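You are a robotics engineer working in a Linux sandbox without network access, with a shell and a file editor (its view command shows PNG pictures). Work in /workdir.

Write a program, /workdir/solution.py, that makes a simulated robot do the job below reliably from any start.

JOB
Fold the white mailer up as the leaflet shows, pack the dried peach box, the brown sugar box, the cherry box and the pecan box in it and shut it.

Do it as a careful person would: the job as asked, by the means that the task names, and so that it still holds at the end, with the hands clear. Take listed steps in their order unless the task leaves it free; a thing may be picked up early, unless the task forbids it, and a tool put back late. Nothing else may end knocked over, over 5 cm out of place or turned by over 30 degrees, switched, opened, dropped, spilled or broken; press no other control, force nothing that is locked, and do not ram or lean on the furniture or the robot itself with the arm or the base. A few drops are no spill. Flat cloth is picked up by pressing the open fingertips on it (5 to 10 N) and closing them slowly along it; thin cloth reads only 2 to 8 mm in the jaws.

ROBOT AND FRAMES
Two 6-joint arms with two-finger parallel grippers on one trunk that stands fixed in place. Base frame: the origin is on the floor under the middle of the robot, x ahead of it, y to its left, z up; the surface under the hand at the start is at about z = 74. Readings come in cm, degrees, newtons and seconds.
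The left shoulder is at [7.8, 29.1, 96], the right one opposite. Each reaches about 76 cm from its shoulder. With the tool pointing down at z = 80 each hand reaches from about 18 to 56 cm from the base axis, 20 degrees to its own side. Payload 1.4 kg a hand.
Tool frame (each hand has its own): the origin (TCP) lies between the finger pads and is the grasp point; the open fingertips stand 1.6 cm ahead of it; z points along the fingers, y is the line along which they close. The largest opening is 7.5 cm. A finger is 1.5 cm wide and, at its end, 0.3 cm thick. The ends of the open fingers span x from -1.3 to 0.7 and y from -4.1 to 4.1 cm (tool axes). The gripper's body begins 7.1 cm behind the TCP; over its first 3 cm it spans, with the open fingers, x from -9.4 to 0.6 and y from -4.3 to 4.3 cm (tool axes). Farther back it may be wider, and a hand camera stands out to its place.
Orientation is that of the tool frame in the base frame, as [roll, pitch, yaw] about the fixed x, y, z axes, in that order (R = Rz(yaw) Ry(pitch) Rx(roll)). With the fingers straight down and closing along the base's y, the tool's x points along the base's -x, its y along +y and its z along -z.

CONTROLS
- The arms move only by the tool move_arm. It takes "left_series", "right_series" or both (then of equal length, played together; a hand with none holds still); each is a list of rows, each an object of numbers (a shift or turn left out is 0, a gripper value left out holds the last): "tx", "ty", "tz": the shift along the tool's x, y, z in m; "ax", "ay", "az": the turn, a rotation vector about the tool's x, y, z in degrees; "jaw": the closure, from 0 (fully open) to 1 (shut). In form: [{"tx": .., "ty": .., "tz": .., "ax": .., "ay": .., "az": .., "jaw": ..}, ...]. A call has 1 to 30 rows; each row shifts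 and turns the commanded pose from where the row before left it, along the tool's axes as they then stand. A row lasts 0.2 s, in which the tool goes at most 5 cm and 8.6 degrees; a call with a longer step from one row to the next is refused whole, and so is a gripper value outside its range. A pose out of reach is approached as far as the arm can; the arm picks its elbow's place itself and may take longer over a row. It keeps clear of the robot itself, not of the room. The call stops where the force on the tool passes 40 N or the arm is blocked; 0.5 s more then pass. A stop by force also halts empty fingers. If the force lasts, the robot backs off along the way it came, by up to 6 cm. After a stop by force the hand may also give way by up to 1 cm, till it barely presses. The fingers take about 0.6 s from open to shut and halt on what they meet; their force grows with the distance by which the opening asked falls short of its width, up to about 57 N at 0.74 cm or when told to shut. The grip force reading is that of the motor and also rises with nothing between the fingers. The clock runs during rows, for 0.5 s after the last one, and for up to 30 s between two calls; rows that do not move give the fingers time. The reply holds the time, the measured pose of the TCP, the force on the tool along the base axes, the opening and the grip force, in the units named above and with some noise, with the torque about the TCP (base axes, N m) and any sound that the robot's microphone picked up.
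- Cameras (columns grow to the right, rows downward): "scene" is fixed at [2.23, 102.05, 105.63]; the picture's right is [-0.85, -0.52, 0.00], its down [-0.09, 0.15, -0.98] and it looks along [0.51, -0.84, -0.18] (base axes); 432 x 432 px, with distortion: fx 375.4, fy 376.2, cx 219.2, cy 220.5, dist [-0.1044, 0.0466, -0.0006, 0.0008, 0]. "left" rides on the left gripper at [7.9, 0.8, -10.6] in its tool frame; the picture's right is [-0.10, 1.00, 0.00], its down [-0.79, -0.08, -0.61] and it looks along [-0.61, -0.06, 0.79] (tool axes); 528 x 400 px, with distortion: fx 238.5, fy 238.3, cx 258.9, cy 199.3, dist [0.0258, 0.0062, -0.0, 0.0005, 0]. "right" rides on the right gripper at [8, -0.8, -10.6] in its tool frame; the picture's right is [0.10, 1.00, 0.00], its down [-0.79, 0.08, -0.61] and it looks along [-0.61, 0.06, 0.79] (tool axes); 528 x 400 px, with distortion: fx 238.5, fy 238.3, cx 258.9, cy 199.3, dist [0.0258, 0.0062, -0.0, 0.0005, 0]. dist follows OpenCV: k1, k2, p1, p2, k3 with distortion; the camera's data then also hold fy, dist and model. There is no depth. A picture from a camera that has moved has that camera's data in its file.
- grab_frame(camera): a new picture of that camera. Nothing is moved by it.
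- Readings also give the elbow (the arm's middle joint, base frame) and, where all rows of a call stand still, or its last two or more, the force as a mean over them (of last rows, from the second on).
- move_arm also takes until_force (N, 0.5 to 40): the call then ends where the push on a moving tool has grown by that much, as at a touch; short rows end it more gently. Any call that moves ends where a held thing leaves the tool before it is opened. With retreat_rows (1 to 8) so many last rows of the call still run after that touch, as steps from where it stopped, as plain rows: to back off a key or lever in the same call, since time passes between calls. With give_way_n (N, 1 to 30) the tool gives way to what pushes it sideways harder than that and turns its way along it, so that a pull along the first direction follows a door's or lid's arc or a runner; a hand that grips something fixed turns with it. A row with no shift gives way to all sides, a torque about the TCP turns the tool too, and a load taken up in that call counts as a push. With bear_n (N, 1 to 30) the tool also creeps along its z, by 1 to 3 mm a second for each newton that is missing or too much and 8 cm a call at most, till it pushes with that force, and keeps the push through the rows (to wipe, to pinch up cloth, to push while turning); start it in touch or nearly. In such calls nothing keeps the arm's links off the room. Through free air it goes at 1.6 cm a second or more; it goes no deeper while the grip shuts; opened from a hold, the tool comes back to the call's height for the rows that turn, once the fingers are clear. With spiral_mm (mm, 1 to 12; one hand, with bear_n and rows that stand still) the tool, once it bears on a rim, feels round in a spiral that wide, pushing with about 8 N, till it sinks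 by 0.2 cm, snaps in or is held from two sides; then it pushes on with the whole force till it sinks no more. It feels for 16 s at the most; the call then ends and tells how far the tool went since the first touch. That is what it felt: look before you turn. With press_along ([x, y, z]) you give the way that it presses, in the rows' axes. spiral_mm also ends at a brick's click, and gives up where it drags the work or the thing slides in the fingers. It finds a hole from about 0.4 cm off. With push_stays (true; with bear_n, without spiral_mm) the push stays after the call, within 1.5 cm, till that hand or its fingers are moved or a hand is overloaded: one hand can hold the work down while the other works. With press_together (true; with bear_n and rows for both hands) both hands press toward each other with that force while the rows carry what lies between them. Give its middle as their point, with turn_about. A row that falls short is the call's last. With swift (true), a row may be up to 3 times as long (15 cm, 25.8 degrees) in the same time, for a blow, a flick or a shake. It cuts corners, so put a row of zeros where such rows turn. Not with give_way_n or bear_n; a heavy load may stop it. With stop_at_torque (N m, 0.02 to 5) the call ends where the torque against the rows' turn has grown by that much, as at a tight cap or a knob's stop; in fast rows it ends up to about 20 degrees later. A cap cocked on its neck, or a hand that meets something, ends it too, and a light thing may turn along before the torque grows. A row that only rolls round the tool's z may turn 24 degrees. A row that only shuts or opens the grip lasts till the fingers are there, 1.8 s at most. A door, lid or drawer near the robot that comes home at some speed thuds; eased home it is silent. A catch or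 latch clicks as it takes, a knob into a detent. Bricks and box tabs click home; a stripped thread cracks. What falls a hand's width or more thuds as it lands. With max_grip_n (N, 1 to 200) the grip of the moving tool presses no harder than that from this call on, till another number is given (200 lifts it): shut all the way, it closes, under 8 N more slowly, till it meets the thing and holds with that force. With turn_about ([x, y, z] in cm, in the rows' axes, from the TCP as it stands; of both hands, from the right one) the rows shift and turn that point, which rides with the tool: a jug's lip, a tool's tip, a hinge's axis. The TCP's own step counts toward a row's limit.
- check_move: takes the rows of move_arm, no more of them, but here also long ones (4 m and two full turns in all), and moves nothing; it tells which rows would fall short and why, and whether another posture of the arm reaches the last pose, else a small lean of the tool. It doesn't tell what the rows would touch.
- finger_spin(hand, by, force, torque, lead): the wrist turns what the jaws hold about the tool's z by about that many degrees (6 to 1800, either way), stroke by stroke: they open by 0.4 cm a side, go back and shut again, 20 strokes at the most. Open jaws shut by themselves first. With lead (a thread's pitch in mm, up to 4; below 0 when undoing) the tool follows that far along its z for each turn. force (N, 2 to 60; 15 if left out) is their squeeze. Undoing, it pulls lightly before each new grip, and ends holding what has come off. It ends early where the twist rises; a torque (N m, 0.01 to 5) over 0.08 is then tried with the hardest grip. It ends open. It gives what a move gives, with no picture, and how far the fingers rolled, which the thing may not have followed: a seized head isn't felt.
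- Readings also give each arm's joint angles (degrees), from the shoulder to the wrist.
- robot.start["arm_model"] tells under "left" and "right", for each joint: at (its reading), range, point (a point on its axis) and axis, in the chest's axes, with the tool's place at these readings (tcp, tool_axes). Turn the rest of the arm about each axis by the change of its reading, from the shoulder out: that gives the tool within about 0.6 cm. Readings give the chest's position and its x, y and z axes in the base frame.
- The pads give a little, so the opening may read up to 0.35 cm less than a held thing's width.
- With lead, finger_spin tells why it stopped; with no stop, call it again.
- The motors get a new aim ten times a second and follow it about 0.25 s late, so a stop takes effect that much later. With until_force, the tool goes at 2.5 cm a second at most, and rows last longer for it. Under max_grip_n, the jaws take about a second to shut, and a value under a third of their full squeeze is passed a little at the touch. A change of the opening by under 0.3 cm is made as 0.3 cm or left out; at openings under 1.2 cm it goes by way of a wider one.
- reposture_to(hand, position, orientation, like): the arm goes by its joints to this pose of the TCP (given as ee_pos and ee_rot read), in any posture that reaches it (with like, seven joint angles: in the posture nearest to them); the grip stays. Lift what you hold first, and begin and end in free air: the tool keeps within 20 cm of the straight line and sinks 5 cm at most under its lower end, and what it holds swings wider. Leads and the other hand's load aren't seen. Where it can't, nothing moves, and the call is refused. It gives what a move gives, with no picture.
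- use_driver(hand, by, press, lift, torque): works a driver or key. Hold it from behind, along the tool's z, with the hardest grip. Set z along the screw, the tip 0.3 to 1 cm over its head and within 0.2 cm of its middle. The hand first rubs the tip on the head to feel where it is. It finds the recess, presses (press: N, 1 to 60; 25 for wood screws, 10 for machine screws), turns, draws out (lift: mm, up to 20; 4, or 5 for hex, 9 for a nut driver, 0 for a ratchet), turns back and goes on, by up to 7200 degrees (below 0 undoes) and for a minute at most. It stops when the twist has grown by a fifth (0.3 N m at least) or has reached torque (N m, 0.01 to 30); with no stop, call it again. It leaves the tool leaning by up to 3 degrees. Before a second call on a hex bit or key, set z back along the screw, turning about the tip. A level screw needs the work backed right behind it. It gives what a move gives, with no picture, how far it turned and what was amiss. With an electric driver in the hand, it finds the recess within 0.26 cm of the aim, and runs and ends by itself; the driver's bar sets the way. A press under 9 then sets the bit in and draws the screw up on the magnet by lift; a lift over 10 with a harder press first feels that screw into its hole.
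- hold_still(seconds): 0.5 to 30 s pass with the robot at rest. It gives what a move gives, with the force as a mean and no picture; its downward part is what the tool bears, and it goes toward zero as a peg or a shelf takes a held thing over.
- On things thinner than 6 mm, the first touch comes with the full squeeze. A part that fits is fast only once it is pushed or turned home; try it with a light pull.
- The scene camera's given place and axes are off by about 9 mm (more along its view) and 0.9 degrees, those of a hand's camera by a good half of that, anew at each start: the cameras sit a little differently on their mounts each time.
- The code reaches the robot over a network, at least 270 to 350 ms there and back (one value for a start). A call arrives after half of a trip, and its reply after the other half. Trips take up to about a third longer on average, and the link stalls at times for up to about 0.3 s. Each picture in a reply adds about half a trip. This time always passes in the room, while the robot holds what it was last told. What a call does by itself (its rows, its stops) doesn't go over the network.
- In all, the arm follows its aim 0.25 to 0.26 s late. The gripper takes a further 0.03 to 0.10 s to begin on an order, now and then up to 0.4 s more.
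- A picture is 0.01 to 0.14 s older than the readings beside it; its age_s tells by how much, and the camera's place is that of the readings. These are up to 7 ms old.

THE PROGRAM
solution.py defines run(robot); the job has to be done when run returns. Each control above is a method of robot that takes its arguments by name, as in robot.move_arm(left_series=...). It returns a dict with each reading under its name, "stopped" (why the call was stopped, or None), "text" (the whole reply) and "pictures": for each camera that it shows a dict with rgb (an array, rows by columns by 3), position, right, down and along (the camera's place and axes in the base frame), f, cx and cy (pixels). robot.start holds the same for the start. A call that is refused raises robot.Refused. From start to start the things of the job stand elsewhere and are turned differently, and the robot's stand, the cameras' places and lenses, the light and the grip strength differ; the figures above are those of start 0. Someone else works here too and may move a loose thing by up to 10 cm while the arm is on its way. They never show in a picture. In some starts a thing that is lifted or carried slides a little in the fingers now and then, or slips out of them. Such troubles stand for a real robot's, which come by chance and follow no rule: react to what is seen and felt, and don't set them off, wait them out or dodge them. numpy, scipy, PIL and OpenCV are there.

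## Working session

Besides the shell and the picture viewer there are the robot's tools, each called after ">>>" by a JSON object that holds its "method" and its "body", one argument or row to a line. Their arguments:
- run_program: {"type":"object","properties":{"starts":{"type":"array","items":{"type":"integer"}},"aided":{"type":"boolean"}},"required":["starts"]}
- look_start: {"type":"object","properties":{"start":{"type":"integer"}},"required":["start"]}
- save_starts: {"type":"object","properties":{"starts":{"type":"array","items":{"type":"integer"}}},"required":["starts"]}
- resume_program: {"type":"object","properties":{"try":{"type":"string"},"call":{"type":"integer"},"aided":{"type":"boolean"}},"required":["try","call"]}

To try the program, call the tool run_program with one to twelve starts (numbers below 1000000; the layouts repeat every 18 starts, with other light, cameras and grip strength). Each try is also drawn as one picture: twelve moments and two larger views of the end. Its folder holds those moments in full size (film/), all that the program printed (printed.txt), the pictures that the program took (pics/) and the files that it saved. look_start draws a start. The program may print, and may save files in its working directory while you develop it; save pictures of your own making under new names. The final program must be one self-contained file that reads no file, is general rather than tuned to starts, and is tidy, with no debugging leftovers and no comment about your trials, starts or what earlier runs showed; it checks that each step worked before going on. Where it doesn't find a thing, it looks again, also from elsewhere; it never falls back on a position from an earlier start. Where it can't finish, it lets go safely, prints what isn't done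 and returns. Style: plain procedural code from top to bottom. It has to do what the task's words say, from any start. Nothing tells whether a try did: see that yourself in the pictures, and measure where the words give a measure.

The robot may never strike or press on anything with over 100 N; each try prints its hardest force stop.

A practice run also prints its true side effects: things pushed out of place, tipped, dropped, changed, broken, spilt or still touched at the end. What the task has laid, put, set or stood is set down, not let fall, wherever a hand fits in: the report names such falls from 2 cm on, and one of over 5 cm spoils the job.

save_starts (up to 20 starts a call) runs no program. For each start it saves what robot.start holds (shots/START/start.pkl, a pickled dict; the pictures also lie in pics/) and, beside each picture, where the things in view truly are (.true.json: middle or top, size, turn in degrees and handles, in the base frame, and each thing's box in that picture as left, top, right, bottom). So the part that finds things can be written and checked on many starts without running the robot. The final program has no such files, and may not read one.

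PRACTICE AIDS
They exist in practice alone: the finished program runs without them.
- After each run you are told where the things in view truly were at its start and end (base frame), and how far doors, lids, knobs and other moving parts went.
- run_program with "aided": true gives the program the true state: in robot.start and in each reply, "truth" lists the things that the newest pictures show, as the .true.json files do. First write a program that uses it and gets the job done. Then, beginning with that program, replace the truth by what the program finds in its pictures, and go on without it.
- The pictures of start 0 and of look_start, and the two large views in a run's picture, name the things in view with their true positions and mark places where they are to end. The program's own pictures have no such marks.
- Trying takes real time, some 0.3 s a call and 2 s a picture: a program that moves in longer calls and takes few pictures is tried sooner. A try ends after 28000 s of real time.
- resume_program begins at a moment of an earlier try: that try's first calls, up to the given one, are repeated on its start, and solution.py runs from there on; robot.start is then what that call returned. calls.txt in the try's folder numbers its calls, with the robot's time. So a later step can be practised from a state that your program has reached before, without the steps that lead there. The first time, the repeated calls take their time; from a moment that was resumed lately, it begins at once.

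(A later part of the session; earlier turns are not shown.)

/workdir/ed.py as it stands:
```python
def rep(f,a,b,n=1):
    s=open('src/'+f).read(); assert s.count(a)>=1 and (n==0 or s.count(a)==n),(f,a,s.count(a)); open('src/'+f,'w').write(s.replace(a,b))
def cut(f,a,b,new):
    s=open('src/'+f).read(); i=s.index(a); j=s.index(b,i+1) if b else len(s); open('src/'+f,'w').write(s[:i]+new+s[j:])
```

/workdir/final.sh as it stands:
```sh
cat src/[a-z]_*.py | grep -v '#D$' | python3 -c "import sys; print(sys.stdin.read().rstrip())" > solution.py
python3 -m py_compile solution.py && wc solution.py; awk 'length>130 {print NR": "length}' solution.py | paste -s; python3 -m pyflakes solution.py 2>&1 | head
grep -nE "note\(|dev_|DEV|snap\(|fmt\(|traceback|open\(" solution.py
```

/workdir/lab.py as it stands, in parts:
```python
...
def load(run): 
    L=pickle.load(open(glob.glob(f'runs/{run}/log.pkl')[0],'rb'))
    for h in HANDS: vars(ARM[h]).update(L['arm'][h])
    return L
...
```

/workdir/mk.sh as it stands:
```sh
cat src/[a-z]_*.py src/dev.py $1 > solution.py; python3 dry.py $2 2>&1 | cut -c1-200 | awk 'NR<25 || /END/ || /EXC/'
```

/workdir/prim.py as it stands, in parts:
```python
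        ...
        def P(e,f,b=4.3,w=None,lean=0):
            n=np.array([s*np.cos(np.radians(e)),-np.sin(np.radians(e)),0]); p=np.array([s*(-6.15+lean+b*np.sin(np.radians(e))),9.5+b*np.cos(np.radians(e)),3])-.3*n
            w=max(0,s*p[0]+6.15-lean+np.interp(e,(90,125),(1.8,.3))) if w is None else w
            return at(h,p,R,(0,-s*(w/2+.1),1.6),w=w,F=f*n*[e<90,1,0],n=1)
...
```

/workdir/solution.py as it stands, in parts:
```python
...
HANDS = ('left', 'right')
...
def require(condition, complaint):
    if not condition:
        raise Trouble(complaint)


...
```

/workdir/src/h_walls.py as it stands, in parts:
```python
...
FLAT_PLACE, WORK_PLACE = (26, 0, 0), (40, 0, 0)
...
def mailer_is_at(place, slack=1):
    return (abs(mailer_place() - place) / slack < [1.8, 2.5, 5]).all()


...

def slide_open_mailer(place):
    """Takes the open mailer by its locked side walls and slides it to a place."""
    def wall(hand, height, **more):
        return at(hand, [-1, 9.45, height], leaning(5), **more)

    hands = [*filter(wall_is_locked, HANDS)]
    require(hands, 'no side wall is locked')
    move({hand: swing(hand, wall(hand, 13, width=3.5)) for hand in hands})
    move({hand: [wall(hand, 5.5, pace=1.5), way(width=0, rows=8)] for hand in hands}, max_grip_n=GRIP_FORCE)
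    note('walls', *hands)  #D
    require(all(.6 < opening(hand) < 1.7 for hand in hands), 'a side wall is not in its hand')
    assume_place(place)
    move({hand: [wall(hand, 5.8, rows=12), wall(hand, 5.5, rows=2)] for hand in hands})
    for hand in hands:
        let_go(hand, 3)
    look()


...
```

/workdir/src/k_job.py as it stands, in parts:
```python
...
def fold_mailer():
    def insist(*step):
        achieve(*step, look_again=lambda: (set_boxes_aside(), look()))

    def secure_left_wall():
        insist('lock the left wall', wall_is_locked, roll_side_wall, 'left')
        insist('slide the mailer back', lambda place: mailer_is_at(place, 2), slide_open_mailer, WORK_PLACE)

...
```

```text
truly, parts that move: white mailer left front ear turns from 90 (shut) to 0 (open) degrees: -0 at the start, -76.2 to 166.3 on the way, 89.6 at the end; white mailer left wall top turns from 90 (shut) to 0 (open) degrees: 0 at the start, 0 to 98.6 on the way, 93.1 at the end; white mailer left outer wall turns from 90 (shut) to 0 (open) degrees: 0 at the start, 0 to 90.7 on the way, 89.6 at the end; white mailer left inner wall turns from 90 (shut) to 0 (open) degrees: 0 at the start, 0 to 110.8 on the way, 86.3 at the end; white mailer left back ear turns from 90 (shut) to 0 (open) degrees: 0 at the start, -78.9 to 162.5 on the way, 89.6 at the end; white mailer front wall turns from 90 (shut) to 0 (open) degrees: 0 at the start, 0 to 160.8 on the way, 89.6 at the end; white mailer right front ear turns from 90 (shut) to 0 (open) degrees: -0 at the start, -76.1 to 168.4 on the way, 89.6 at the end; white mailer right outer wall turns from 90 (shut) to 0 (open) degrees: -0 at the start, -0.3 to 90.4 on the way, 89.6 at the end
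The mailer is folded, packed and shut.

start 93: the program ran to its end; ended at 1127 s after 859 calls; force stops 0; side effects: none; picture: runs/113_start93/film.png
truly, at the start (base frame, cm): white mailer middle [41.4, 12.7, 74.1], turned -93.0 degrees; dried peach box middle [43.8, 47.1, 75.2], turned -127.0 degrees; white mailer inside top [41.8, 12.7, 74.3], turned -93.0 degrees; brown sugar box middle [59.0, -24.7, 75.2], turned -115.0 degrees; cherry box middle [56.9, 33.0, 75.0], turned 15.0 degrees; pecan box middle [48.6, -16.8, 75.0], turned -150.0 degrees; white mailer left inner wall middle [42.6, 34.1, 74.1], turned to 0.0 degrees (shut 90.0, open 0.0); white mailer left front ear middle [32.4, 25.5, 74.1], turned to -0.0 degrees (shut 90.0, open 0.0); white mailer left wall top middle [42.4, 30.2, 74.1], turned to 0.0 degrees (shut 90.0, open 0.0); white mailer left outer wall middle [42.2, 26.2, 74.1], turned to 0.0 degrees (shut 90.0, open 0.0); white mailer right inner wall middle [40.2, -8.7, 74.1], turned to 0.0 degrees (shut 90.0, open 0.0); white mailer front wall middle [31.6, 13.3, 74.1], turned to 0.0 degrees (shut 90.0, open 0.0)
truly, at the end (base frame, cm): white mailer middle [41.1, 1.5, 74.1], turned -90.0 degrees; dried peach box middle [40.5, 4.9, 75.5], turned 179.0 degrees; brown sugar box middle [41.6, -2.2, 75.5], turned 180.0 degrees; cherry box middle [41.1, 4.7, 77.7], turned 0.0 degrees; pecan box middle [41.2, -1.9, 77.7], turned -179.0 degrees; white mailer left lid wing middle [51.2, 12.7, 86.2], turned to 21.3 degrees (shut 90.0, open 0.0); white mailer right lid wing middle [51.7, -10.0, 85.5], turned to 1.2 degrees (shut 90.0, open 0.0); white mailer left wall top middle [41.1, 11.0, 81.4], turned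 to 93.1 degrees (shut 90.0, open 0.0); white mailer right wall top middle [41.0, -8.0, 81.4], turned to 93.1 degrees (shut 90.0, open 0.0); white mailer left outer wall middle [41.1, 11.3, 77.8], turned to 89.6 degrees (shut 90.0, open 0.0); white mailer left inner wall middle [41.1, 10.6, 77.8], turned to 86.4 degrees (shut 90.0, open 0.0); white mailer left back ear middle [44.6, 11.0, 77.7], turned to 89.6 degrees (shut 90.0, open 0.0); white mailer left front ear middle [37.7, 11.0, 77.7], turned to 89.6 degrees (shut 90.0, open 0.0); white mailer right outer wall middle [41.0, -8.4, 77.8], turned to 89.6 degrees (shut 90.0, open 0.0); white mailer right inner wall middle [41.0, -7.7, 77.8], turned to 86.3 degrees (shut 90.0, open 0.0); white mailer right back ear middle [44.4, -8.1, 77.7], turned to 89.6 degrees (shut 90.0, open 0.0)
truly, parts that move: white mailer left inner wall turns from 90 (shut) to 0 (open) degrees: 0 at the start, 0 to 109.3 on the way, 86.4 at the end; white mailer left front ear turns from 90 (shut) to 0 (open) degrees: -0 at the start, -72.3 to 164.6 on the way, 89.6 at the end; white mailer left wall top turns from 90 (shut) to 0 (open) degrees: 0 at the start, 0 to 95.1 on the way, 93.1 at the end; white mailer left outer wall turns from 90 (shut) to 0 (open) degrees: 0 at the start, 0 to 90.5 on the way, 89.6 at the end; white mailer right inner wall turns from 90 (shut) to 0 (open) degrees: 0 at the start, -0.5 to 110.4 on the way, 86.3 at the end; white mailer front wall turns from 90 (shut) to 0 (open) degrees: 0 at the start, -0.1 to 159.6 on the way, 89.6 at the end; white mailer left back ear turns from 90 (shut) to 0 (open) degrees: 0 at the start, -78.9 to 164.6 on the way, 89.6 at the end; white mailer back wall turns from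 90 (shut) to 0 (open) degrees: -0 at the start, -0 to 161.8 on the way, 89.4 at the end
While trying to slide the mailer close: no side wall is locked
While trying to slide the mailer close: no side wall is locked
While trying to slide the mailer close: no side wall is locked
While trying to slide the mailer close: no side wall is locked
While trying to slide the mailer close: no side wall is locked
Stopped: failed to slide the mailer close. Not done: shut the mailer.

start 94: the program ran to its end; ended at 1253 s after 876 calls; force stops 0; side effects: none; picture: runs/113_start94/film.png
truly, at the start (base frame, cm): white mailer middle [35.0, 4.5, 74.1], turned -104.0 degrees; dried peach box middle [52.9, 28.7, 75.2], turned 97.0 degrees; white mailer inside top [35.4, 4.4, 74.3], turned -104.0 degrees; brown sugar box middle [48.5, -17.5, 75.2], turned -8.0 degrees; cherry box middle [50.8, 41.7, 75.0], turned 81.0 degrees; pecan box middle [63.7, -20.7, 75.0], turned 120.0 degrees; white mailer left front ear middle [28.6, 18.8, 74.1], turned to -0.0 degrees (shut 90.0, open 0.0); white mailer left outer wall middle [38.3, 17.6, 74.2], turned to 0.0 degrees (shut 90.0, open 0.0); white mailer front wall middle [25.5, 6.9, 74.1], turned to 0.0 degrees (shut 90.0, open 0.0); white mailer left wall top middle [39.3, 21.5, 74.2], turned to 0.0 degrees (shut 90.0, open 0.0); white mailer left inner wall middle [40.2, 25.3, 74.2], turned to 0.0 degrees (shut 90.0, open 0.0); white mailer left back ear middle [47.4, 14.1, 74.2], turned to 0.0 degrees (shut 90.0, open 0.0); white mailer back wall middle [44.5, 2.1, 74.2], turned to 0.0 degrees (shut 90.0, open 0.0); white mailer right front ear middle [22.6, -5.0, 74.2], turned to 0.0 degrees (shut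 90.0, open 0.0); white mailer right outer wall middle [31.7, -8.6, 74.2], turned to 0.0 degrees (shut 90.0, open 0.0); white mailer right inner wall middle [29.7, -16.2, 74.2], turned to 0.0 degrees (shut 90.0, open 0.0)
truly, at the end (base frame, cm): white mailer left wall top middle [39.9, 9.3, 81.4], turned to 91.9 degrees (shut 90.0, open 0.0); white mailer right wall top middle [39.9, -9.7, 81.4], turned to 93.6 degrees (shut 90.0, open 0.0); white mailer left lid wing middle [40.0, 8.5, 78.5], turned to 89.2 degrees (shut 90.0, open 0.0); white mailer right lid wing middle [40.1, -8.9, 78.5], turned to 89.2 degrees (shut 90.0, open 0.0); white mailer left outer wall middle [39.9, 9.7, 77.8], turned to 89.6 degrees (shut 90.0, open 0.0); white mailer right outer wall middle [39.9, -10.0, 77.8], turned to 89.6 degrees (shut 90.0, open 0.0); white mailer left inner wall middle [39.9, 8.9, 77.8], turned to 87.5 degrees (shut 90.0, open 0.0); white mailer right inner wall middle [39.9, -9.3, 77.8], turned to 85.8 degrees (shut 90.0, open 0.0); white mailer lid middle [39.9, -0.2, 81.2], turned to 91.5 degrees (shut 90.0, open 0.0); white mailer back wall middle [46.0, -0.2, 77.8], turned to 90.7 degrees (shut 90.0, open 0.0); white mailer front wall middle [33.7, -0.2, 77.8], turned to 89.6 degrees (shut 90.0, open 0.0)
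truly, parts that move: white mailer left front ear turns from 90 (shut) to 0 (open) degrees: -0 at the start, -76.2 to 164 on the way, 89.6 at the end; white mailer left outer wall turns from 90 (shut) to 0 (open) degrees: 0 at the start, 0 to 90.5 on the way, 89.6 at the end; white mailer front wall turns from 90 (shut) to 0 (open) degrees: 0 at the start, 0 to 160.8 on the way, 89.6 at the end; white mailer left wall top turns from 90 (shut) to 0 (open) degrees: 0 at the start, 0 to 96.6 on the way, 91.9 at the end; white mailer left inner wall turns from 90 (shut) to 0 (open) degrees: 0 at the start, 0 to 107.8 on the way, 87.5 at the end; white mailer left back ear turns from 90 (shut) to 0 (open) degrees: 0 at the start, -78.9 to 162.2 on the way, 89.6 at the end; white mailer back wall turns from 90 (shut) to 0 (open) degrees: 0 at the start, 0 to 161.9 on the way, 90.7 at the end; white mailer right front ear turns from 90 (shut) to 0 (open) degrees: 0 at the start, -76.2 to 166.3 on the way, 89.6 at the end
The mailer is folded, packed and shut.

start 95: the program ran to its end; ended at 1312 s after 895 calls; force stops 0; side effects: none; picture: runs/113_start95/film.png
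truly, at the start (base frame, cm): white mailer middle [39.6, -4.9, 74.1], turned -103.0 degrees; dried peach box middle [57.0, 34.0, 75.2], turned 83.0 degrees; white mailer inside top [40.0, -5.0, 74.3], turned -103.0 degrees; brown sugar box middle [52.3, -26.9, 75.2], turned 175.0 degrees; cherry box middle [50.6, 23.7, 75.0], turned 6.0 degrees; pecan box middle [33.8, -37.4, 75.0], turned -101.0 degrees; white mailer right outer wall middle [36.6, -18.1, 74.1], turned to -0.0 degrees (shut 90.0, open 0.0); white mailer right wall top middle [35.7, -21.9, 74.1], turned to 0.0 degrees (shut 90.0, open 0.0); white mailer right inner wall middle [34.9, -25.8, 74.1], turned to 0.0 degrees (shut 90.0, open 0.0); white mailer right front ear middle [27.5, -14.7, 74.1], turned to -0.0 degrees (shut 90.0, open 0.0); white mailer right back ear middle [46.3, -19.0, 74.1], turned to 0.0 degrees (shut 90.0, open 0.0); white mailer left front ear middle [32.9, 9.2, 74.1], turned to -0.0 degrees (shut 90.0, open 0.0); white mailer front wall middle [30.1, -2.7, 74.1], turned to 0.0 degrees (shut 90.0, open 0.0); white mailer left wall top middle [43.5, 12.2, 74.1], turned to 0.0 degrees (shut 90.0, open 0.0); white mailer left outer wall middle [42.6, 8.3, 74.1], turned to 0.0 degrees (shut 90.0, open 0.0); white mailer left inner wall middle [44.4, 16.0, 74.1], turned to 0.0 degrees (shut 90.0, open 0.0)
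truly, at the end (base frame, cm): white mailer right wall top middle [40.8, -10.1, 81.4], turned to 93.5 degrees (shut 90.0, open 0.0); white mailer left wall top middle [41.3, 8.9, 81.4], turned to 92.4 degrees (shut 90.0, open 0.0); white mailer right lid wing middle [41.0, -9.3, 78.5], turned to 89.2 degrees (shut 90.0, open 0.0); white mailer right outer wall middle [40.8, -10.4, 77.8], turned to 89.6 degrees (shut 90.0, open 0.0); white mailer left lid wing middle [41.5, 8.1, 78.5], turned to 89.2 degrees (shut 90.0, open 0.0); white mailer right inner wall middle [40.8, -9.7, 77.8], turned to 85.9 degrees (shut 90.0, open 0.0); white mailer left outer wall middle [41.4, 9.3, 77.8], turned to 89.6 degrees (shut 90.0, open 0.0); white mailer left inner wall middle [41.3, 8.5, 77.8], turned to 87.0 degrees (shut 90.0, open 0.0); white mailer lid middle [41.1, -0.6, 81.2], turned to 91.5 degrees (shut 90.0, open 0.0); white mailer back wall middle [47.2, -0.8, 77.8], turned to 90.8 degrees (shut 90.0, open 0.0); white mailer front wall middle [34.9, -0.4, 77.8], turned to 89.5 degrees (shut 90.0, open 0.0); mailer leaflet middle [76.5, 31.9, 87.3], turned -89.0 degrees
truly, parts that move: white mailer right outer wall turns from 90 (shut) to 0 (open) degrees: -0 at the start, -0.1 to 90.4 on the way, 89.6 at the end; white mailer right wall top turns from 90 (shut) to 0 (open) degrees: 0 at the start, 0 to 99.7 on the way, 93.5 at the end; white mailer right inner wall turns from 90 (shut) to 0 (open) degrees: 0 at the start, 0 to 111.3 on the way, 85.9 at the end; white mailer right front ear turns from 90 (shut) to 0 (open) degrees: -0 at the start, -75.2 to 165.1 on the way, 89.6 at the end; white mailer right back ear turns from 90 (shut) to 0 (open) degrees: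 0 at the start, -78.9 to 154.5 on the way, 89.6 at the end; white mailer left front ear turns from 90 (shut) to 0 (open) degrees: -0 at the start, -75.2 to 166.2 on the way, 89.6 at the end; white mailer front wall turns from 90 (shut) to 0 (open) degrees: 0 at the start, 0 to 160.5 on the way, 89.5 at the end; white mailer left wall top turns from 90 (shut) to 0 (open) degrees: 0 at the start, 0 to 95 on the way, 92.4 at the end
While trying to set the brown sugar box aside: the brown sugar box is not in the hand
The mailer is folded, packed and shut.

start 96: the program ran to its end; ended at 1299 s after 887 calls; force stops 0; side effects: none; picture: runs/113_start96/film.png
truly, at the start (base frame, cm): white mailer middle [34.9, 3.4, 74.1], turned -72.0 degrees; dried peach box middle [46.0, 46.1, 75.2], turned 73.0 degrees; white mailer inside top [35.3, 3.6, 74.3], turned -72.0 degrees; brown sugar box middle [49.0, -23.8, 75.2], turned -106.0 degrees; cherry box middle [35.4, 35.2, 75.0], turned -123.0 degrees; pecan box middle [68.8, -11.2, 75.0], turned -26.0 degrees; white mailer left inner wall middle [28.3, 23.8, 74.1], turned to 0.0 degrees (shut 90.0, open 0.0); white mailer left wall top middle [29.6, 20.1, 74.1], turned to 0.0 degrees (shut 90.0, open 0.0); white mailer left outer wall middle [30.8, 16.3, 74.1], turned to 0.0 degrees (shut 90.0, open 0.0); white mailer left back ear middle [40.4, 18.1, 74.1], turned to 0.0 degrees (shut 90.0, open 0.0); white mailer left lid wing middle [49.9, 20.3, 74.1], turned to 0.0 degrees (shut 90.0, open 0.0); white mailer left front ear middle [21.9, 12.2, 74.1], turned to -0.0 degrees (shut 90.0, open 0.0); white mailer back wall middle [44.3, 6.5, 74.1], turned to -0.0 degrees (shut 90.0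, open 0.0); white mailer lid middle [53.4, 9.4, 74.1], turned to -0.0 degrees (shut 90.0, open 0.0); white mailer front wall middle [25.6, 0.5, 74.1], turned to 0.0 degrees (shut 90.0, open 0.0); white mailer right inner wall middle [41.5, -16.9, 74.1], turned to 0.0 degrees (shut 90.0, open 0.0)
truly, at the end (base frame, cm): white mailer left wall top middle [40.1, 9.0, 81.4], turned to 91.9 degrees (shut 90.0, open 0.0); white mailer right wall top middle [39.6, -10.1, 81.4], turned to 93.0 degrees (shut 90.0, open 0.0); white mailer left lid wing middle [40.2, 8.2, 78.5], turned to 89.2 degrees (shut 90.0, open 0.0); white mailer right lid wing middle [39.8, -9.3, 78.5], turned to 89.2 degrees (shut 90.0, open 0.0); white mailer left outer wall middle [40.1, 9.3, 77.8], turned to 89.6 degrees (shut 90.0, open 0.0); white mailer right outer wall middle [39.6, -10.4, 77.8], turned to 89.6 degrees (shut 90.0, open 0.0); white mailer left inner wall middle [40.1, 8.6, 77.8], turned to 87.5 degrees (shut 90.0, open 0.0); white mailer right inner wall middle [39.6, -9.7, 77.8], turned to 86.4 degrees (shut 90.0, open 0.0); white mailer lid middle [39.9, -0.5, 81.2], turned to 91.5 degrees (shut 90.0, open 0.0); white mailer back wall middle [46.0, -0.7, 77.8], turned to 90.7 degrees (shut 90.0, open 0.0); white mailer tuck flap middle [34.0, -0.4, 77.7], turned to 88.1 degrees (shut 90.0, open 0.0); white mailer front wall middle [33.7, -0.4, 77.8], turned to 89.6 degrees (shut 90.0, open 0.0)
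truly, parts that move: white mailer left inner wall turns from 90 (shut) to 0 (open) degrees: 0 at the start, 0 to 110.9 on the way, 87.5 at the end; white mailer left wall top turns from 90 (shut) to 0 (open) degrees: 0 at the start, 0 to 98.5 on the way, 91.9 at the end; white mailer left outer wall turns from 90 (shut) to 0 (open) degrees: 0 at the start, 0 to 90.5 on the way, 89.6 at the end; white mailer left back ear turns from 90 (shut) to 0 (open) degrees: 0 at the start, -78.9 to 163.7 on the way, 89.6 at the end; white mailer left lid wing turns from 90 (shut) to 0 (open) degrees: 0 at the start, 0 to 89.9 on the way, 89.2 at the end; white mailer left front ear turns from 90 (shut) to 0 (open) degrees: -0 at the start, -76.7 to 165.3 on the way, 89.6 at the end; white mailer back wall turns from 90 (shut) to 0 (open) degrees: -0 at the start, -0 to 161.9 on the way, 90.7 at the end; white mailer lid turns from 90 (shut) to 0 (open) degrees: -0 at the start, -89.5 to 91.5 on the way, 91.5 at the end
The mailer is folded, packed and shut.

start 97: the program ran to its end; ended at 1167 s after 869 calls; force stops 0; side effects: none; picture: runs/113_start97/film.png
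truly, at the start (base frame, cm): white mailer middle [29.0, -5.1, 74.1], turned -77.0 degrees; dried peach box middle [38.4, 25.6, 75.2], turned -87.0 degrees; white mailer inside top [29.4, -5.0, 74.3], turned -77.0 degrees; brown sugar box middle [38.9, -36.5, 75.2], turned 67.0 degrees; cherry box middle [55.5, 19.7, 75.0], turned -116.0 degrees; pecan box middle [53.0, -33.4, 75.0], turned 111.0 degrees; white mailer right inner wall middle [33.7, -26.0, 74.1], turned to 0.0 degrees (shut 90.0, open 0.0); white mailer right wall top middle [32.8, -22.2, 74.1], turned to 0.0 degrees (shut 90.0, open 0.0); white mailer right outer wall middle [32.0, -18.3, 74.1], turned to -0.0 degrees (shut 90.0, open 0.0); white mailer right back ear middle [41.1, -14.9, 74.1], turned to 0.0 degrees (shut 90.0, open 0.0); white mailer left outer wall middle [26.0, 8.1, 74.1], turned to 0.0 degrees (shut 90.0, open 0.0); white mailer left wall top middle [25.1, 11.9, 74.1], turned to 0.0 degrees (shut 90.0, open 0.0); white mailer right front ear middle [22.3, -19.2, 74.1], turned to -0.0 degrees (shut 90.0, open 0.0); white mailer left inner wall middle [24.3, 15.8, 74.1], turned to 0.0 degrees (shut 90.0, open 0.0); white mailer left back ear middle [35.7, 9.0, 74.1], turned to 0.0 degrees (shut 90.0, open 0.0); white mailer left front ear middle [16.8, 4.7, 74.1], turned to -0.0 degrees (shut 90.0, open 0.0)
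truly, at the end (base frame, cm): white mailer middle [40.2, 0.7, 74.1], turned -91.0 degrees; dried peach box middle [40.7, 4.4, 75.5], turned 1.0 degrees; brown sugar box middle [41.5, -2.6, 75.5], turned 0.0 degrees; cherry box middle [40.4, 4.2, 77.7], turned 178.0 degrees; pecan box middle [40.3, -2.6, 77.7], turned 180.0 degrees; white mailer left lid wing middle [50.5, 11.8, 86.1], turned to 21.4 degrees (shut 90.0, open 0.0); white mailer right lid wing middle [50.7, -10.9, 85.4], turned to 1.2 degrees (shut 90.0, open 0.0); white mailer right wall top middle [40.0, -8.8, 81.4], turned to 93.2 degrees (shut 90.0, open 0.0); white mailer left wall top middle [40.3, 10.2, 81.4], turned to 93.2 degrees (shut 90.0, open 0.0); white mailer right outer wall middle [40.0, -9.2, 77.8], turned to 89.6 degrees (shut 90.0, open 0.0); white mailer left outer wall middle [40.3, 10.5, 77.8], turned to 89.6 degrees (shut 90.0, open 0.0); white mailer right inner wall middle [40.0, -8.4, 77.8], turned to 86.2 degrees (shut 90.0, open 0.0); white mailer left inner wall middle [40.3, 9.8, 77.8], turned to 86.2 degrees (shut 90.0, open 0.0); white mailer right back ear middle [43.4, -8.9, 77.7], turned to 89.6 degrees (shut 90.0, open 0.0); white mailer left back ear middle [43.7, 10.1, 77.7], turned to 89.6 degrees (shut 90.0, open 0.0); white mailer left front ear middle [36.9, 10.3, 77.7], turned to 89.6 degrees (shut 90.0, open 0.0)
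truly, parts that move: white mailer right inner wall turns from 90 (shut) to 0 (open) degrees: 0 at the start, 0 to 111.9 on the way, 86.2 at the end; white mailer right wall top turns from 90 (shut) to 0 (open) degrees: 0 at the start, 0 to 99.7 on the way, 93.2 at the end; white mailer right outer wall turns from 90 (shut) to 0 (open) degrees: -0 at the start, -0.5 to 90.4 on the way, 89.6 at the end; white mailer right back ear turns from 90 (shut) to 0 (open) degrees: 0 at the start, -78.9 to 157.2 on the way, 89.6 at the end; white mailer left outer wall turns from 90 (shut) to 0 (open) degrees: 0 at the start, 0 to 90.6 on the way, 89.6 at the end; white mailer left wall top turns from 90 (shut) to 0 (open) degrees: 0 at the start, 0 to 98.9 on the way, 93.2 at the end; white mailer right front ear turns from 90 (shut) to 0 (open) degrees: -0 at the start, -76.7 to 166.4 on the way, 89.6 at the end; white mailer left inner wall turns from 90 (shut) to 0 (open) degrees: 0 at the start, 0 to 109.9 on the way, 86.2 at the end
While trying to slide the mailer close: no side wall is locked
While trying to slide the mailer close: no side wall is locked
While trying to slide the mailer close: no side wall is locked
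While trying to slide the mailer close: no side wall is locked
While trying to slide the mailer close: no side wall is locked
Stopped: failed to slide the mailer close. Not done: shut the mailer.

start 100: the program ran to its end; ended at 1130 s after 856 calls; force stops 0; side effects: none; picture: runs/113_start100/film.png
truly, at the start (base frame, cm): white mailer middle [31.8, 10.4, 74.1], turned -90.0 degrees; dried peach box middle [43.3, 41.5, 75.2], turned -77.0 degrees; white mailer inside top [32.2, 10.4, 74.3], turned -90.0 degrees; brown sugar box middle [41.1, -27.2, 75.2], turned 154.0 degrees; cherry box middle [52.4, 31.4, 75.0], turned 131.0 degrees; pecan box middle [45.3, -17.7, 75.0], turned -161.0 degrees; white mailer left outer wall middle [31.7, 23.9, 74.1], turned to 0.0 degrees (shut 90.0, open 0.0); white mailer left wall top middle [31.7, 27.9, 74.1], turned to 0.0 degrees (shut 90.0, open 0.0); white mailer right wall top middle [31.9, -7.1, 74.1], turned to 0.0 degrees (shut 90.0, open 0.0); white mailer right outer wall middle [31.8, -3.1, 74.1], turned to -0.0 degrees (shut 90.0, open 0.0); white mailer right front ear middle [22.2, -1.9, 74.1], turned to -0.0 degrees (shut 90.0, open 0.0); white mailer right inner wall middle [31.9, -11.0, 74.1], turned to 0.0 degrees (shut 90.0, open 0.0); white mailer left inner wall middle [31.7, 31.8, 74.1], turned to 0.0 degrees (shut 90.0, open 0.0); white mailer left back ear middle [41.4, 22.7, 74.1], turned to 0.0 degrees (shut 90.0, open 0.0); white mailer left front ear middle [22.1, 22.6, 74.1], turned to -0.0 degrees (shut 90.0, open 0.0); white mailer right back ear middle [41.5, -1.8, 74.1], turned to 0.0 degrees (shut 90.0, open 0.0)
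truly, at the end (base frame, cm): white mailer middle [40.6, 0.2, 74.1], turned -91.0 degrees; dried peach box middle [41.1, 3.8, 75.5], turned -179.0 degrees; brown sugar box middle [41.5, -3.2, 75.5], turned 179.0 degrees; cherry box middle [41.1, 3.8, 77.7], turned 179.0 degrees; pecan box middle [40.9, -3.1, 77.7], turned 179.0 degrees; white mailer left lid wing middle [50.8, 11.2, 86.3], turned to 22.7 degrees (shut 90.0, open 0.0); white mailer right lid wing middle [51.0, -11.5, 85.5], turned to 1.3 degrees (shut 90.0, open 0.0); white mailer left wall top middle [40.8, 9.7, 81.4], turned to 93.2 degrees (shut 90.0, open 0.0); white mailer right wall top middle [40.4, -9.3, 81.4], turned to 93.9 degrees (shut 90.0, open 0.0); white mailer left outer wall middle [40.8, 10.1, 77.8], turned to 89.6 degrees (shut 90.0, open 0.0); white mailer right outer wall middle [40.4, -9.6, 77.8], turned to 89.6 degrees (shut 90.0, open 0.0); white mailer left inner wall middle [40.8, 9.3, 77.8], turned to 86.2 degrees (shut 90.0, open 0.0); white mailer right inner wall middle [40.4, -8.9, 77.8], turned to 85.5 degrees (shut 90.0, open 0.0); white mailer left front ear middle [37.4, 9.8, 77.7], turned to 89.5 degrees (shut 90.0, open 0.0); white mailer left back ear middle [44.2, 9.6, 77.7], turned to 89.6 degrees (shut 90.0, open 0.0); white mailer right front ear middle [37.0, -9.2, 77.7], turned to 89.6 degrees (shut 90.0, open 0.0)
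truly, parts that move: white mailer left outer wall turns from 90 (shut) to 0 (open) degrees: 0 at the start, 0 to 91 on the way, 89.6 at the end; white mailer left wall top turns from 90 (shut) to 0 (open) degrees: 0 at the start, 0 to 94.5 on the way, 93.2 at the end; white mailer right wall top turns from 90 (shut) to 0 (open) degrees: 0 at the start, 0 to 99.7 on the way, 93.9 at the end; white mailer right outer wall turns from 90 (shut) to 0 (open) degrees: -0 at the start, -0.8 to 90.4 on the way, 89.6 at the end; white mailer right front ear turns from 90 (shut) to 0 (open) degrees: -0 at the start, -74.5 to 165.3 on the way, 89.6 at the end; white mailer right inner wall turns from 90 (shut) to 0 (open) degrees: 0 at the start, 0 to 109 on the way, 85.5 at the end; white mailer left inner wall turns from 90 (shut) to 0 (open) degrees: 0 at the start, 0 to 110.2 on the way, 86.2 at the end; white mailer left back ear turns from 90 (shut) to 0 (open) degrees: 0 at the start, -78.9 to 165.1 on the way, 89.6 at the end
While trying to slide the mailer close: no side wall is locked
While trying to slide the mailer close: no side wall is locked
While trying to slide the mailer close: no side wall is locked
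While trying to slide the mailer close: no side wall is locked
While trying to slide the mailer close: no side wall is locked
Stopped: failed to slide the mailer close. Not done: shut the mailer.
```

```bash
cd /workdir && export OMP_NUM_THREADS=1 && python3 - <<'E'
import pickle,glob,collections,numpy as np
S=collections.defaultdict(list)
for d in sorted(glob.glob('runs/10[0468]_*')+glob.glob('runs/112_*')):
    try: P=pickle.load(open(d+'/calls.pkl','rb'))
    except Exception: continue
    L=P['log']
    for l in open(d+'/o.txt'):
        if ' == ' not in l: continue
        c,w=int(l.split()[0]),l.split()[2]
        t={}; [t.update(e[3]) for e in L if e[0]<=c]
        m=P['snaps'][c][1]['MAILER']
        for h in('left','right'):
            if t.get(h+' outer',0)>85 and t.get(h+' top',0)+t.get(h+' inner',0)>170: S[w].append((m[h+' outer'],m[h+' top']+m[h+' inner']))
for w,v in S.items():
    v=np.array(v); print(w,len(v),v.min(0).round(),int(((v[:,0]<=80)|(v[:,1]<=160)).sum()))
E
python3 - <<'E'
from ed import *
rep('h_walls.py','''def slide_open_mailer(place):
    """Takes the open mailer by its locked side walls and slides it to a place."""''','''def slide_open_mailer(place, hands=HANDS):
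    """Takes the open mailer by its side walls and slides it to a place."""''')
rep('h_walls.py','''    hands = [*filter(wall_is_locked, HANDS)]
    require(hands, 'no side wall is locked')
''','')
rep('k_job.py',"""insist('slide the mailer back', lambda place: mailer_is_at(place, 2), slide_open_mailer, WORK_PLACE)""",
"""insist('slide the mailer back', lambda: mailer_is_at(WORK_PLACE, slack=2),
               lambda: slide_open_mailer(WORK_PLACE, ['left']))""")
E
grep -n "wall_is_locked" src/[ij]_*.py; sh mk.sh x0.py | grep -v FAR; sh final.sh; diff old/solution_107.py solution.py | grep -c '^[<>]'
```

```text
roll_side_wall 104 [ 89. 175.] 0
fold_ears 34 [ 88. 180.] 0
seat_walls 67 [ 88. 173.] 0
pack 256 [ 88. 141.] 115
slide_mailer 120 [ 88. 141.] 66
achieve 124 [ 89. 137.] 71
slide_open_mailer 41 [ 88. 143.] 29
fold_wings 40 [ 88. 140.] 39
square_up_mailer 32 [ 88. 136.] 31
crease_flap 40 [ 88. 130.] 39
tuck_flap 40 [ 88. 119.] 39
press_lid 40 [ 89. 122.] 39
look_around 6 [ 89. 179.] 0
<lambda> 4 [ 89. 179.] 0
main 1 [ 89. 179.] 0
The mailer is folded, packed and shut.
SLAB make_room:1804>set_boxes_aside:1799>park:984>set_down:952>carry:946 4.0 right 1
SLAB make_room:1804>set_boxes_aside:1799>park:984>set_down:953 3.0 right 6
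END real 11 cpu 11 1002
 1809 11304 87117 solution.py

python3.13: No module named pyflakes
76
```

```bash
cd /workdir && md5sum solution.py; cp solution.py old/solution_114.py; rm -rf old/src_114; cp -r src old/src_114
```

```text
949ee05e711279d4dbdd59bb478c0264  solution.py
```

>>> {"method": "run_program", "body": {
  "starts": [98,99,101,102,103,104,105,106,107,108,109,118]
}}

```text
start 98: the program ran to its end; ended at 1362 s after 878 calls; force stops 0; side effects: none; picture: runs/114_start98/film.png
truly, at the start (base frame, cm): white mailer middle [32.7, 4.1, 74.1], turned -80.0 degrees; dried peach box middle [43.3, 41.8, 75.2], turned -15.0 degrees; white mailer inside top [33.1, 4.2, 74.3], turned -80.0 degrees; brown sugar box middle [66.3, -23.3, 75.2], turned -114.0 degrees; cherry box middle [50.4, 32.1, 75.0], turned 45.0 degrees; pecan box middle [53.8, -26.1, 75.0], turned 8.0 degrees; white mailer right outer wall middle [35.0, -9.2, 74.1], turned to -0.0 degrees (shut 90.0, open 0.0); white mailer left outer wall middle [30.3, 17.4, 74.1], turned to 0.0 degrees (shut 90.0, open 0.0); white mailer left wall top middle [29.6, 21.4, 74.1], turned to 0.0 degrees (shut 90.0, open 0.0); white mailer right wall top middle [35.7, -13.1, 74.1], turned to 0.0 degrees (shut 90.0, open 0.0); white mailer left back ear middle [40.0, 17.9, 74.1], turned to 0.0 degrees (shut 90.0, open 0.0); white mailer right front ear middle [25.3, -9.6, 74.1], turned to -0.0 degrees (shut 90.0, open 0.0); white mailer left inner wall middle [28.9, 25.2, 74.1], turned to 0.0 degrees (shut 90.0, open 0.0); white mailer right inner wall middle [36.4, -16.9, 74.1], turned to 0.0 degrees (shut 90.0, open 0.0); white mailer right back ear middle [44.3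, -6.3, 74.1], turned to 0.0 degrees (shut 90.0, open 0.0); white mailer front wall middle [23.0, 2.4, 74.1], turned to 0.0 degrees (shut 90.0, open 0.0)
truly, at the end (base frame, cm): white mailer left wall top middle [39.5, 9.6, 81.4], turned to 92.0 degrees (shut 90.0, open 0.0); white mailer right wall top middle [39.2, -9.4, 81.4], turned to 92.4 degrees (shut 90.0, open 0.0); white mailer left lid wing middle [39.7, 8.8, 78.5], turned to 89.2 degrees (shut 90.0, open 0.0); white mailer left outer wall middle [39.5, 9.9, 77.8], turned to 89.6 degrees (shut 90.0, open 0.0); white mailer right lid wing middle [39.4, -8.7, 78.5], turned to 89.2 degrees (shut 90.0, open 0.0); white mailer left inner wall middle [39.5, 9.2, 77.8], turned to 87.5 degrees (shut 90.0, open 0.0); white mailer right outer wall middle [39.2, -9.8, 77.8], turned to 89.6 degrees (shut 90.0, open 0.0); white mailer right inner wall middle [39.3, -9.1, 77.8], turned to 87.1 degrees (shut 90.0, open 0.0); white mailer lid middle [39.5, 0.1, 81.2], turned to 91.5 degrees (shut 90.0, open 0.0); white mailer back wall middle [45.5, 0.0, 77.8], turned to 90.7 degrees (shut 90.0, open 0.0); white mailer front wall middle [33.2, 0.2, 77.8], turned to 89.6 degrees (shut 90.0, open 0.0)
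truly, parts that move: white mailer right outer wall turns from 90 (shut) to 0 (open) degrees: -0 at the start, -0.6 to 90.4 on the way, 89.6 at the end; white mailer left outer wall turns from 90 (shut) to 0 (open) degrees: 0 at the start, 0 to 91.1 on the way, 89.6 at the end; white mailer left wall top turns from 90 (shut) to 0 (open) degrees: 0 at the start, 0 to 97.1 on the way, 92 at the end; white mailer right wall top turns from 90 (shut) to 0 (open) degrees: 0 at the start, 0 to 99.6 on the way, 92.4 at the end; white mailer left back ear turns from 90 (shut) to 0 (open) degrees: 0 at the start, -78.9 to 162.9 on the way, 89.6 at the end; white mailer right front ear turns from 90 (shut) to 0 (open) degrees: -0 at the start, -76.1 to 167.5 on the way, 89.6 at the end; white mailer left inner wall turns from 90 (shut) to 0 (open) degrees: 0 at the start, 0 to 110.5 on the way, 87.5 at the end; white mailer right inner wall turns from 90 (shut) to 0 (open) degrees: 0 at the start, 0 to 110.4 on the way, 87.1 at the end
The mailer is folded, packed and shut.

start 99: the program ran to its end; ended at 1353 s after 898 calls; force stops 0; side effects: none; picture: runs/114_start99/film.png
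truly, at the start (base frame, cm): white mailer middle [32.7, -8.9, 74.1], turned -96.0 degrees; dried peach box middle [49.9, 15.7, 75.2], turned -158.0 degrees; white mailer inside top [33.1, -9.0, 74.3], turned -96.0 degrees; brown sugar box middle [58.2, -31.2, 75.2], turned -18.0 degrees; cherry box middle [38.1, 25.1, 75.0], turned 136.0 degrees; pecan box middle [53.8, -42.3, 75.0], turned -35.0 degrees; white mailer left front ear middle [24.4, 4.3, 74.1], turned to -0.0 degrees (shut 90.0, open 0.0); white mailer left outer wall middle [34.1, 4.5, 74.1], turned to 0.0 degrees (shut 90.0, open 0.0); white mailer left wall top middle [34.5, 8.5, 74.1], turned to 0.0 degrees (shut 90.0, open 0.0); white mailer front wall middle [23.0, -7.9, 74.1], turned to 0.0 degrees (shut 90.0, open 0.0); white mailer left inner wall middle [35.0, 12.4, 74.1], turned to 0.0 degrees (shut 90.0, open 0.0); white mailer left back ear middle [43.6, 2.3, 74.1], turned to 0.0 degrees (shut 90.0, open 0.0); white mailer right outer wall middle [31.3, -22.3, 74.1], turned to -0.0 degrees (shut 90.0, open 0.0); white mailer right front ear middle [21.8, -20.1, 74.1], turned to -0.0 degrees (shut 90.0, open 0.0); white mailer right wall top middle [30.9, -26.3, 74.1], turned to 0.0 degrees (shut 90.0, open 0.0); white mailer back wall middle [42.5, -9.9, 74.1], turned to -0.0 degrees (shut 90.0, open 0.0)
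truly, at the end (base frame, cm): white mailer right wall top middle [38.5, -9.4, 81.4], turned to 92.5 degrees (shut 90.0, open 0.0); white mailer left wall top middle [38.3, 9.7, 81.4], turned to 92.1 degrees (shut 90.0, open 0.0); white mailer right lid wing middle [38.6, -8.6, 78.5], turned to 89.2 degrees (shut 90.0, open 0.0); white mailer left lid wing middle [38.5, 8.9, 78.5], turned to 89.2 degrees (shut 90.0, open 0.0); white mailer right outer wall middle [38.5, -9.7, 77.8], turned to 89.6 degrees (shut 90.0, open 0.0); white mailer right inner wall middle [38.5, -9.0, 77.8], turned to 86.9 degrees (shut 90.0, open 0.0); white mailer left outer wall middle [38.3, 10.0, 77.8], turned to 89.6 degrees (shut 90.0, open 0.0); white mailer left inner wall middle [38.3, 9.3, 77.8], turned to 87.3 degrees (shut 90.0, open 0.0); white mailer lid middle [38.5, 0.1, 81.2], turned to 91.5 degrees (shut 90.0, open 0.0); white mailer back wall middle [44.5, 0.2, 77.8], turned to 90.7 degrees (shut 90.0, open 0.0); white mailer front wall middle [32.2, 0.1, 77.8], turned to 89.6 degrees (shut 90.0, open 0.0); mailer leaflet middle [75.0, 25.0, 87.3], turned -89.0 degrees
truly, parts that move: white mailer left front ear turns from 90 (shut) to 0 (open) degrees: -0 at the start, -26.3 to 168 on the way, 89.6 at the end; white mailer left outer wall turns from 90 (shut) to 0 (open) degrees: 0 at the start, 0 to 90.7 on the way, 89.6 at the end; white mailer left wall top turns from 90 (shut) to 0 (open) degrees: 0 at the start, 0 to 94.1 on the way, 92.1 at the end; white mailer front wall turns from 90 (shut) to 0 (open) degrees: 0 at the start, 0 to 146.2 on the way, 89.6 at the end; white mailer left inner wall turns from 90 (shut) to 0 (open) degrees: 0 at the start, 0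 to 107.1 on the way, 87.3 at the end; white mailer left back ear turns from 90 (shut) to 0 (open) degrees: 0 at the start, -78.9 to 164 on the way, 89.6 at the end; white mailer right outer wall turns from 90 (shut) to 0 (open) degrees: -0 at the start, -1.3 to 90.4 on the way, 89.6 at the end; white mailer right front ear turns from 90 (shut) to 0 (open) degrees: -0 at the start, -26.3 to 164.2 on the way, 89.6 at the end
The mailer is folded, packed and shut.

start 101: the program ran to its end; ended at 1273 s after 890 calls; force stops 0; side effects: none; picture: runs/114_start101/film.png
truly, at the start (base frame, cm): white mailer middle [37.9, -6.5, 74.1], turned -96.0 degrees; dried peach box middle [35.8, 30.9, 75.2], turned 167.0 degrees; white mailer inside top [38.3, -6.5, 74.3], turned -96.0 degrees; brown sugar box middle [53.1, -36.9, 75.2], turned -61.0 degrees; cherry box middle [50.0, 30.1, 75.0], turned -112.0 degrees; pecan box middle [53.4, -27.7, 75.0], turned -7.0 degrees; white mailer left front ear middle [29.4, 6.6, 74.1], turned to -0.0 degrees (shut 90.0, open 0.0); white mailer left wall top middle [39.6, 10.9, 74.1], turned to 0.0 degrees (shut 90.0, open 0.0); white mailer left outer wall middle [39.2, 6.9, 74.1], turned to 0.0 degrees (shut 90.0, open 0.0); white mailer left inner wall middle [40.0, 14.8, 74.1], turned to 0.0 degrees (shut 90.0, open 0.0); white mailer right front ear middle [27.1, -17.8, 74.1], turned to -0.0 degrees (shut 90.0, open 0.0); white mailer right outer wall middle [36.6, -19.9, 74.1], turned to -0.0 degrees (shut 90.0, open 0.0); white mailer right wall top middle [36.2, -23.9, 74.1], turned to 0.0 degrees (shut 90.0, open 0.0); white mailer front wall middle [28.1, -5.5, 74.1], turned to 0.0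 degrees (shut 90.0, open 0.0); white mailer right inner wall middle [35.8, -27.8, 74.1], turned to 0.0 degrees (shut 90.0, open 0.0); white mailer left back ear middle [48.7, 4.8, 74.1], turned to 0.0 degrees (shut 90.0, open 0.0)
truly, at the end (base frame, cm): white mailer right wall top middle [39.6, -10.0, 81.4], turned to 92.1 degrees (shut 90.0, open 0.0); white mailer left wall top middle [40.7, 9.0, 81.4], turned to 91.8 degrees (shut 90.0, open 0.0); white mailer right lid wing middle [39.8, -9.3, 78.5], turned to 89.2 degrees (shut 90.0, open 0.0); white mailer left lid wing middle [40.8, 8.2, 78.5], turned to 89.2 degrees (shut 90.0, open 0.0); white mailer right outer wall middle [39.5, -10.4, 77.8], turned to 89.6 degrees (shut 90.0, open 0.0); white mailer left outer wall middle [40.7, 9.3, 77.8], turned to 89.6 degrees (shut 90.0, open 0.0); white mailer right inner wall middle [39.6, -9.7, 77.8], turned to 87.3 degrees (shut 90.0, open 0.0); white mailer left inner wall middle [40.6, 8.6, 77.8], turned to 87.6 degrees (shut 90.0, open 0.0); white mailer lid middle [40.2, -0.5, 81.2], turned to 91.5 degrees (shut 90.0, open 0.0); white mailer front wall middle [33.9, -0.2, 77.8], turned to 89.6 degrees (shut 90.0, open 0.0); white mailer back wall middle [46.2, -0.9, 77.8], turned to 90.7 degrees (shut 90.0, open 0.0); mailer leaflet middle [70.2, 30.4, 87.3], turned -88.0 degrees
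truly, parts that move: white mailer left front ear turns from 90 (shut) to 0 (open) degrees: -0 at the start, -76.3 to 164.6 on the way, 89.6 at the end; white mailer left wall top turns from 90 (shut) to 0 (open) degrees: 0 at the start, 0 to 94.1 on the way, 91.8 at the end; white mailer left outer wall turns from 90 (shut) to 0 (open) degrees: 0 at the start, 0 to 91.6 on the way, 89.6 at the end; white mailer left inner wall turns from 90 (shut) to 0 (open) degrees: 0 at the start, 0 to 111.1 on the way, 87.6 at the end; white mailer right front ear turns from 90 (shut) to 0 (open) degrees: -0 at the start, -76.3 to 164.4 on the way, 89.6 at the end; white mailer right outer wall turns from 90 (shut) to 0 (open) degrees: -0 at the start, -1 to 90.4 on the way, 89.6 at the end; white mailer right wall top turns from 90 (shut) to 0 (open) degrees: 0 at the start, 0 to 99.7 on the way, 92.1 at the end; white mailer front wall turns from 90 (shut) to 0 (open) degrees: 0 at the start, 0 to 160.8 on the way, 89.6 at the end
While trying to lock the left wall: the side panel does not come up
The mailer is folded, packed and shut.

start 102: the program ran to its end; ended at 1321 s after 899 calls; force stops 0; side effects: none; picture: runs/114_start102/film.png
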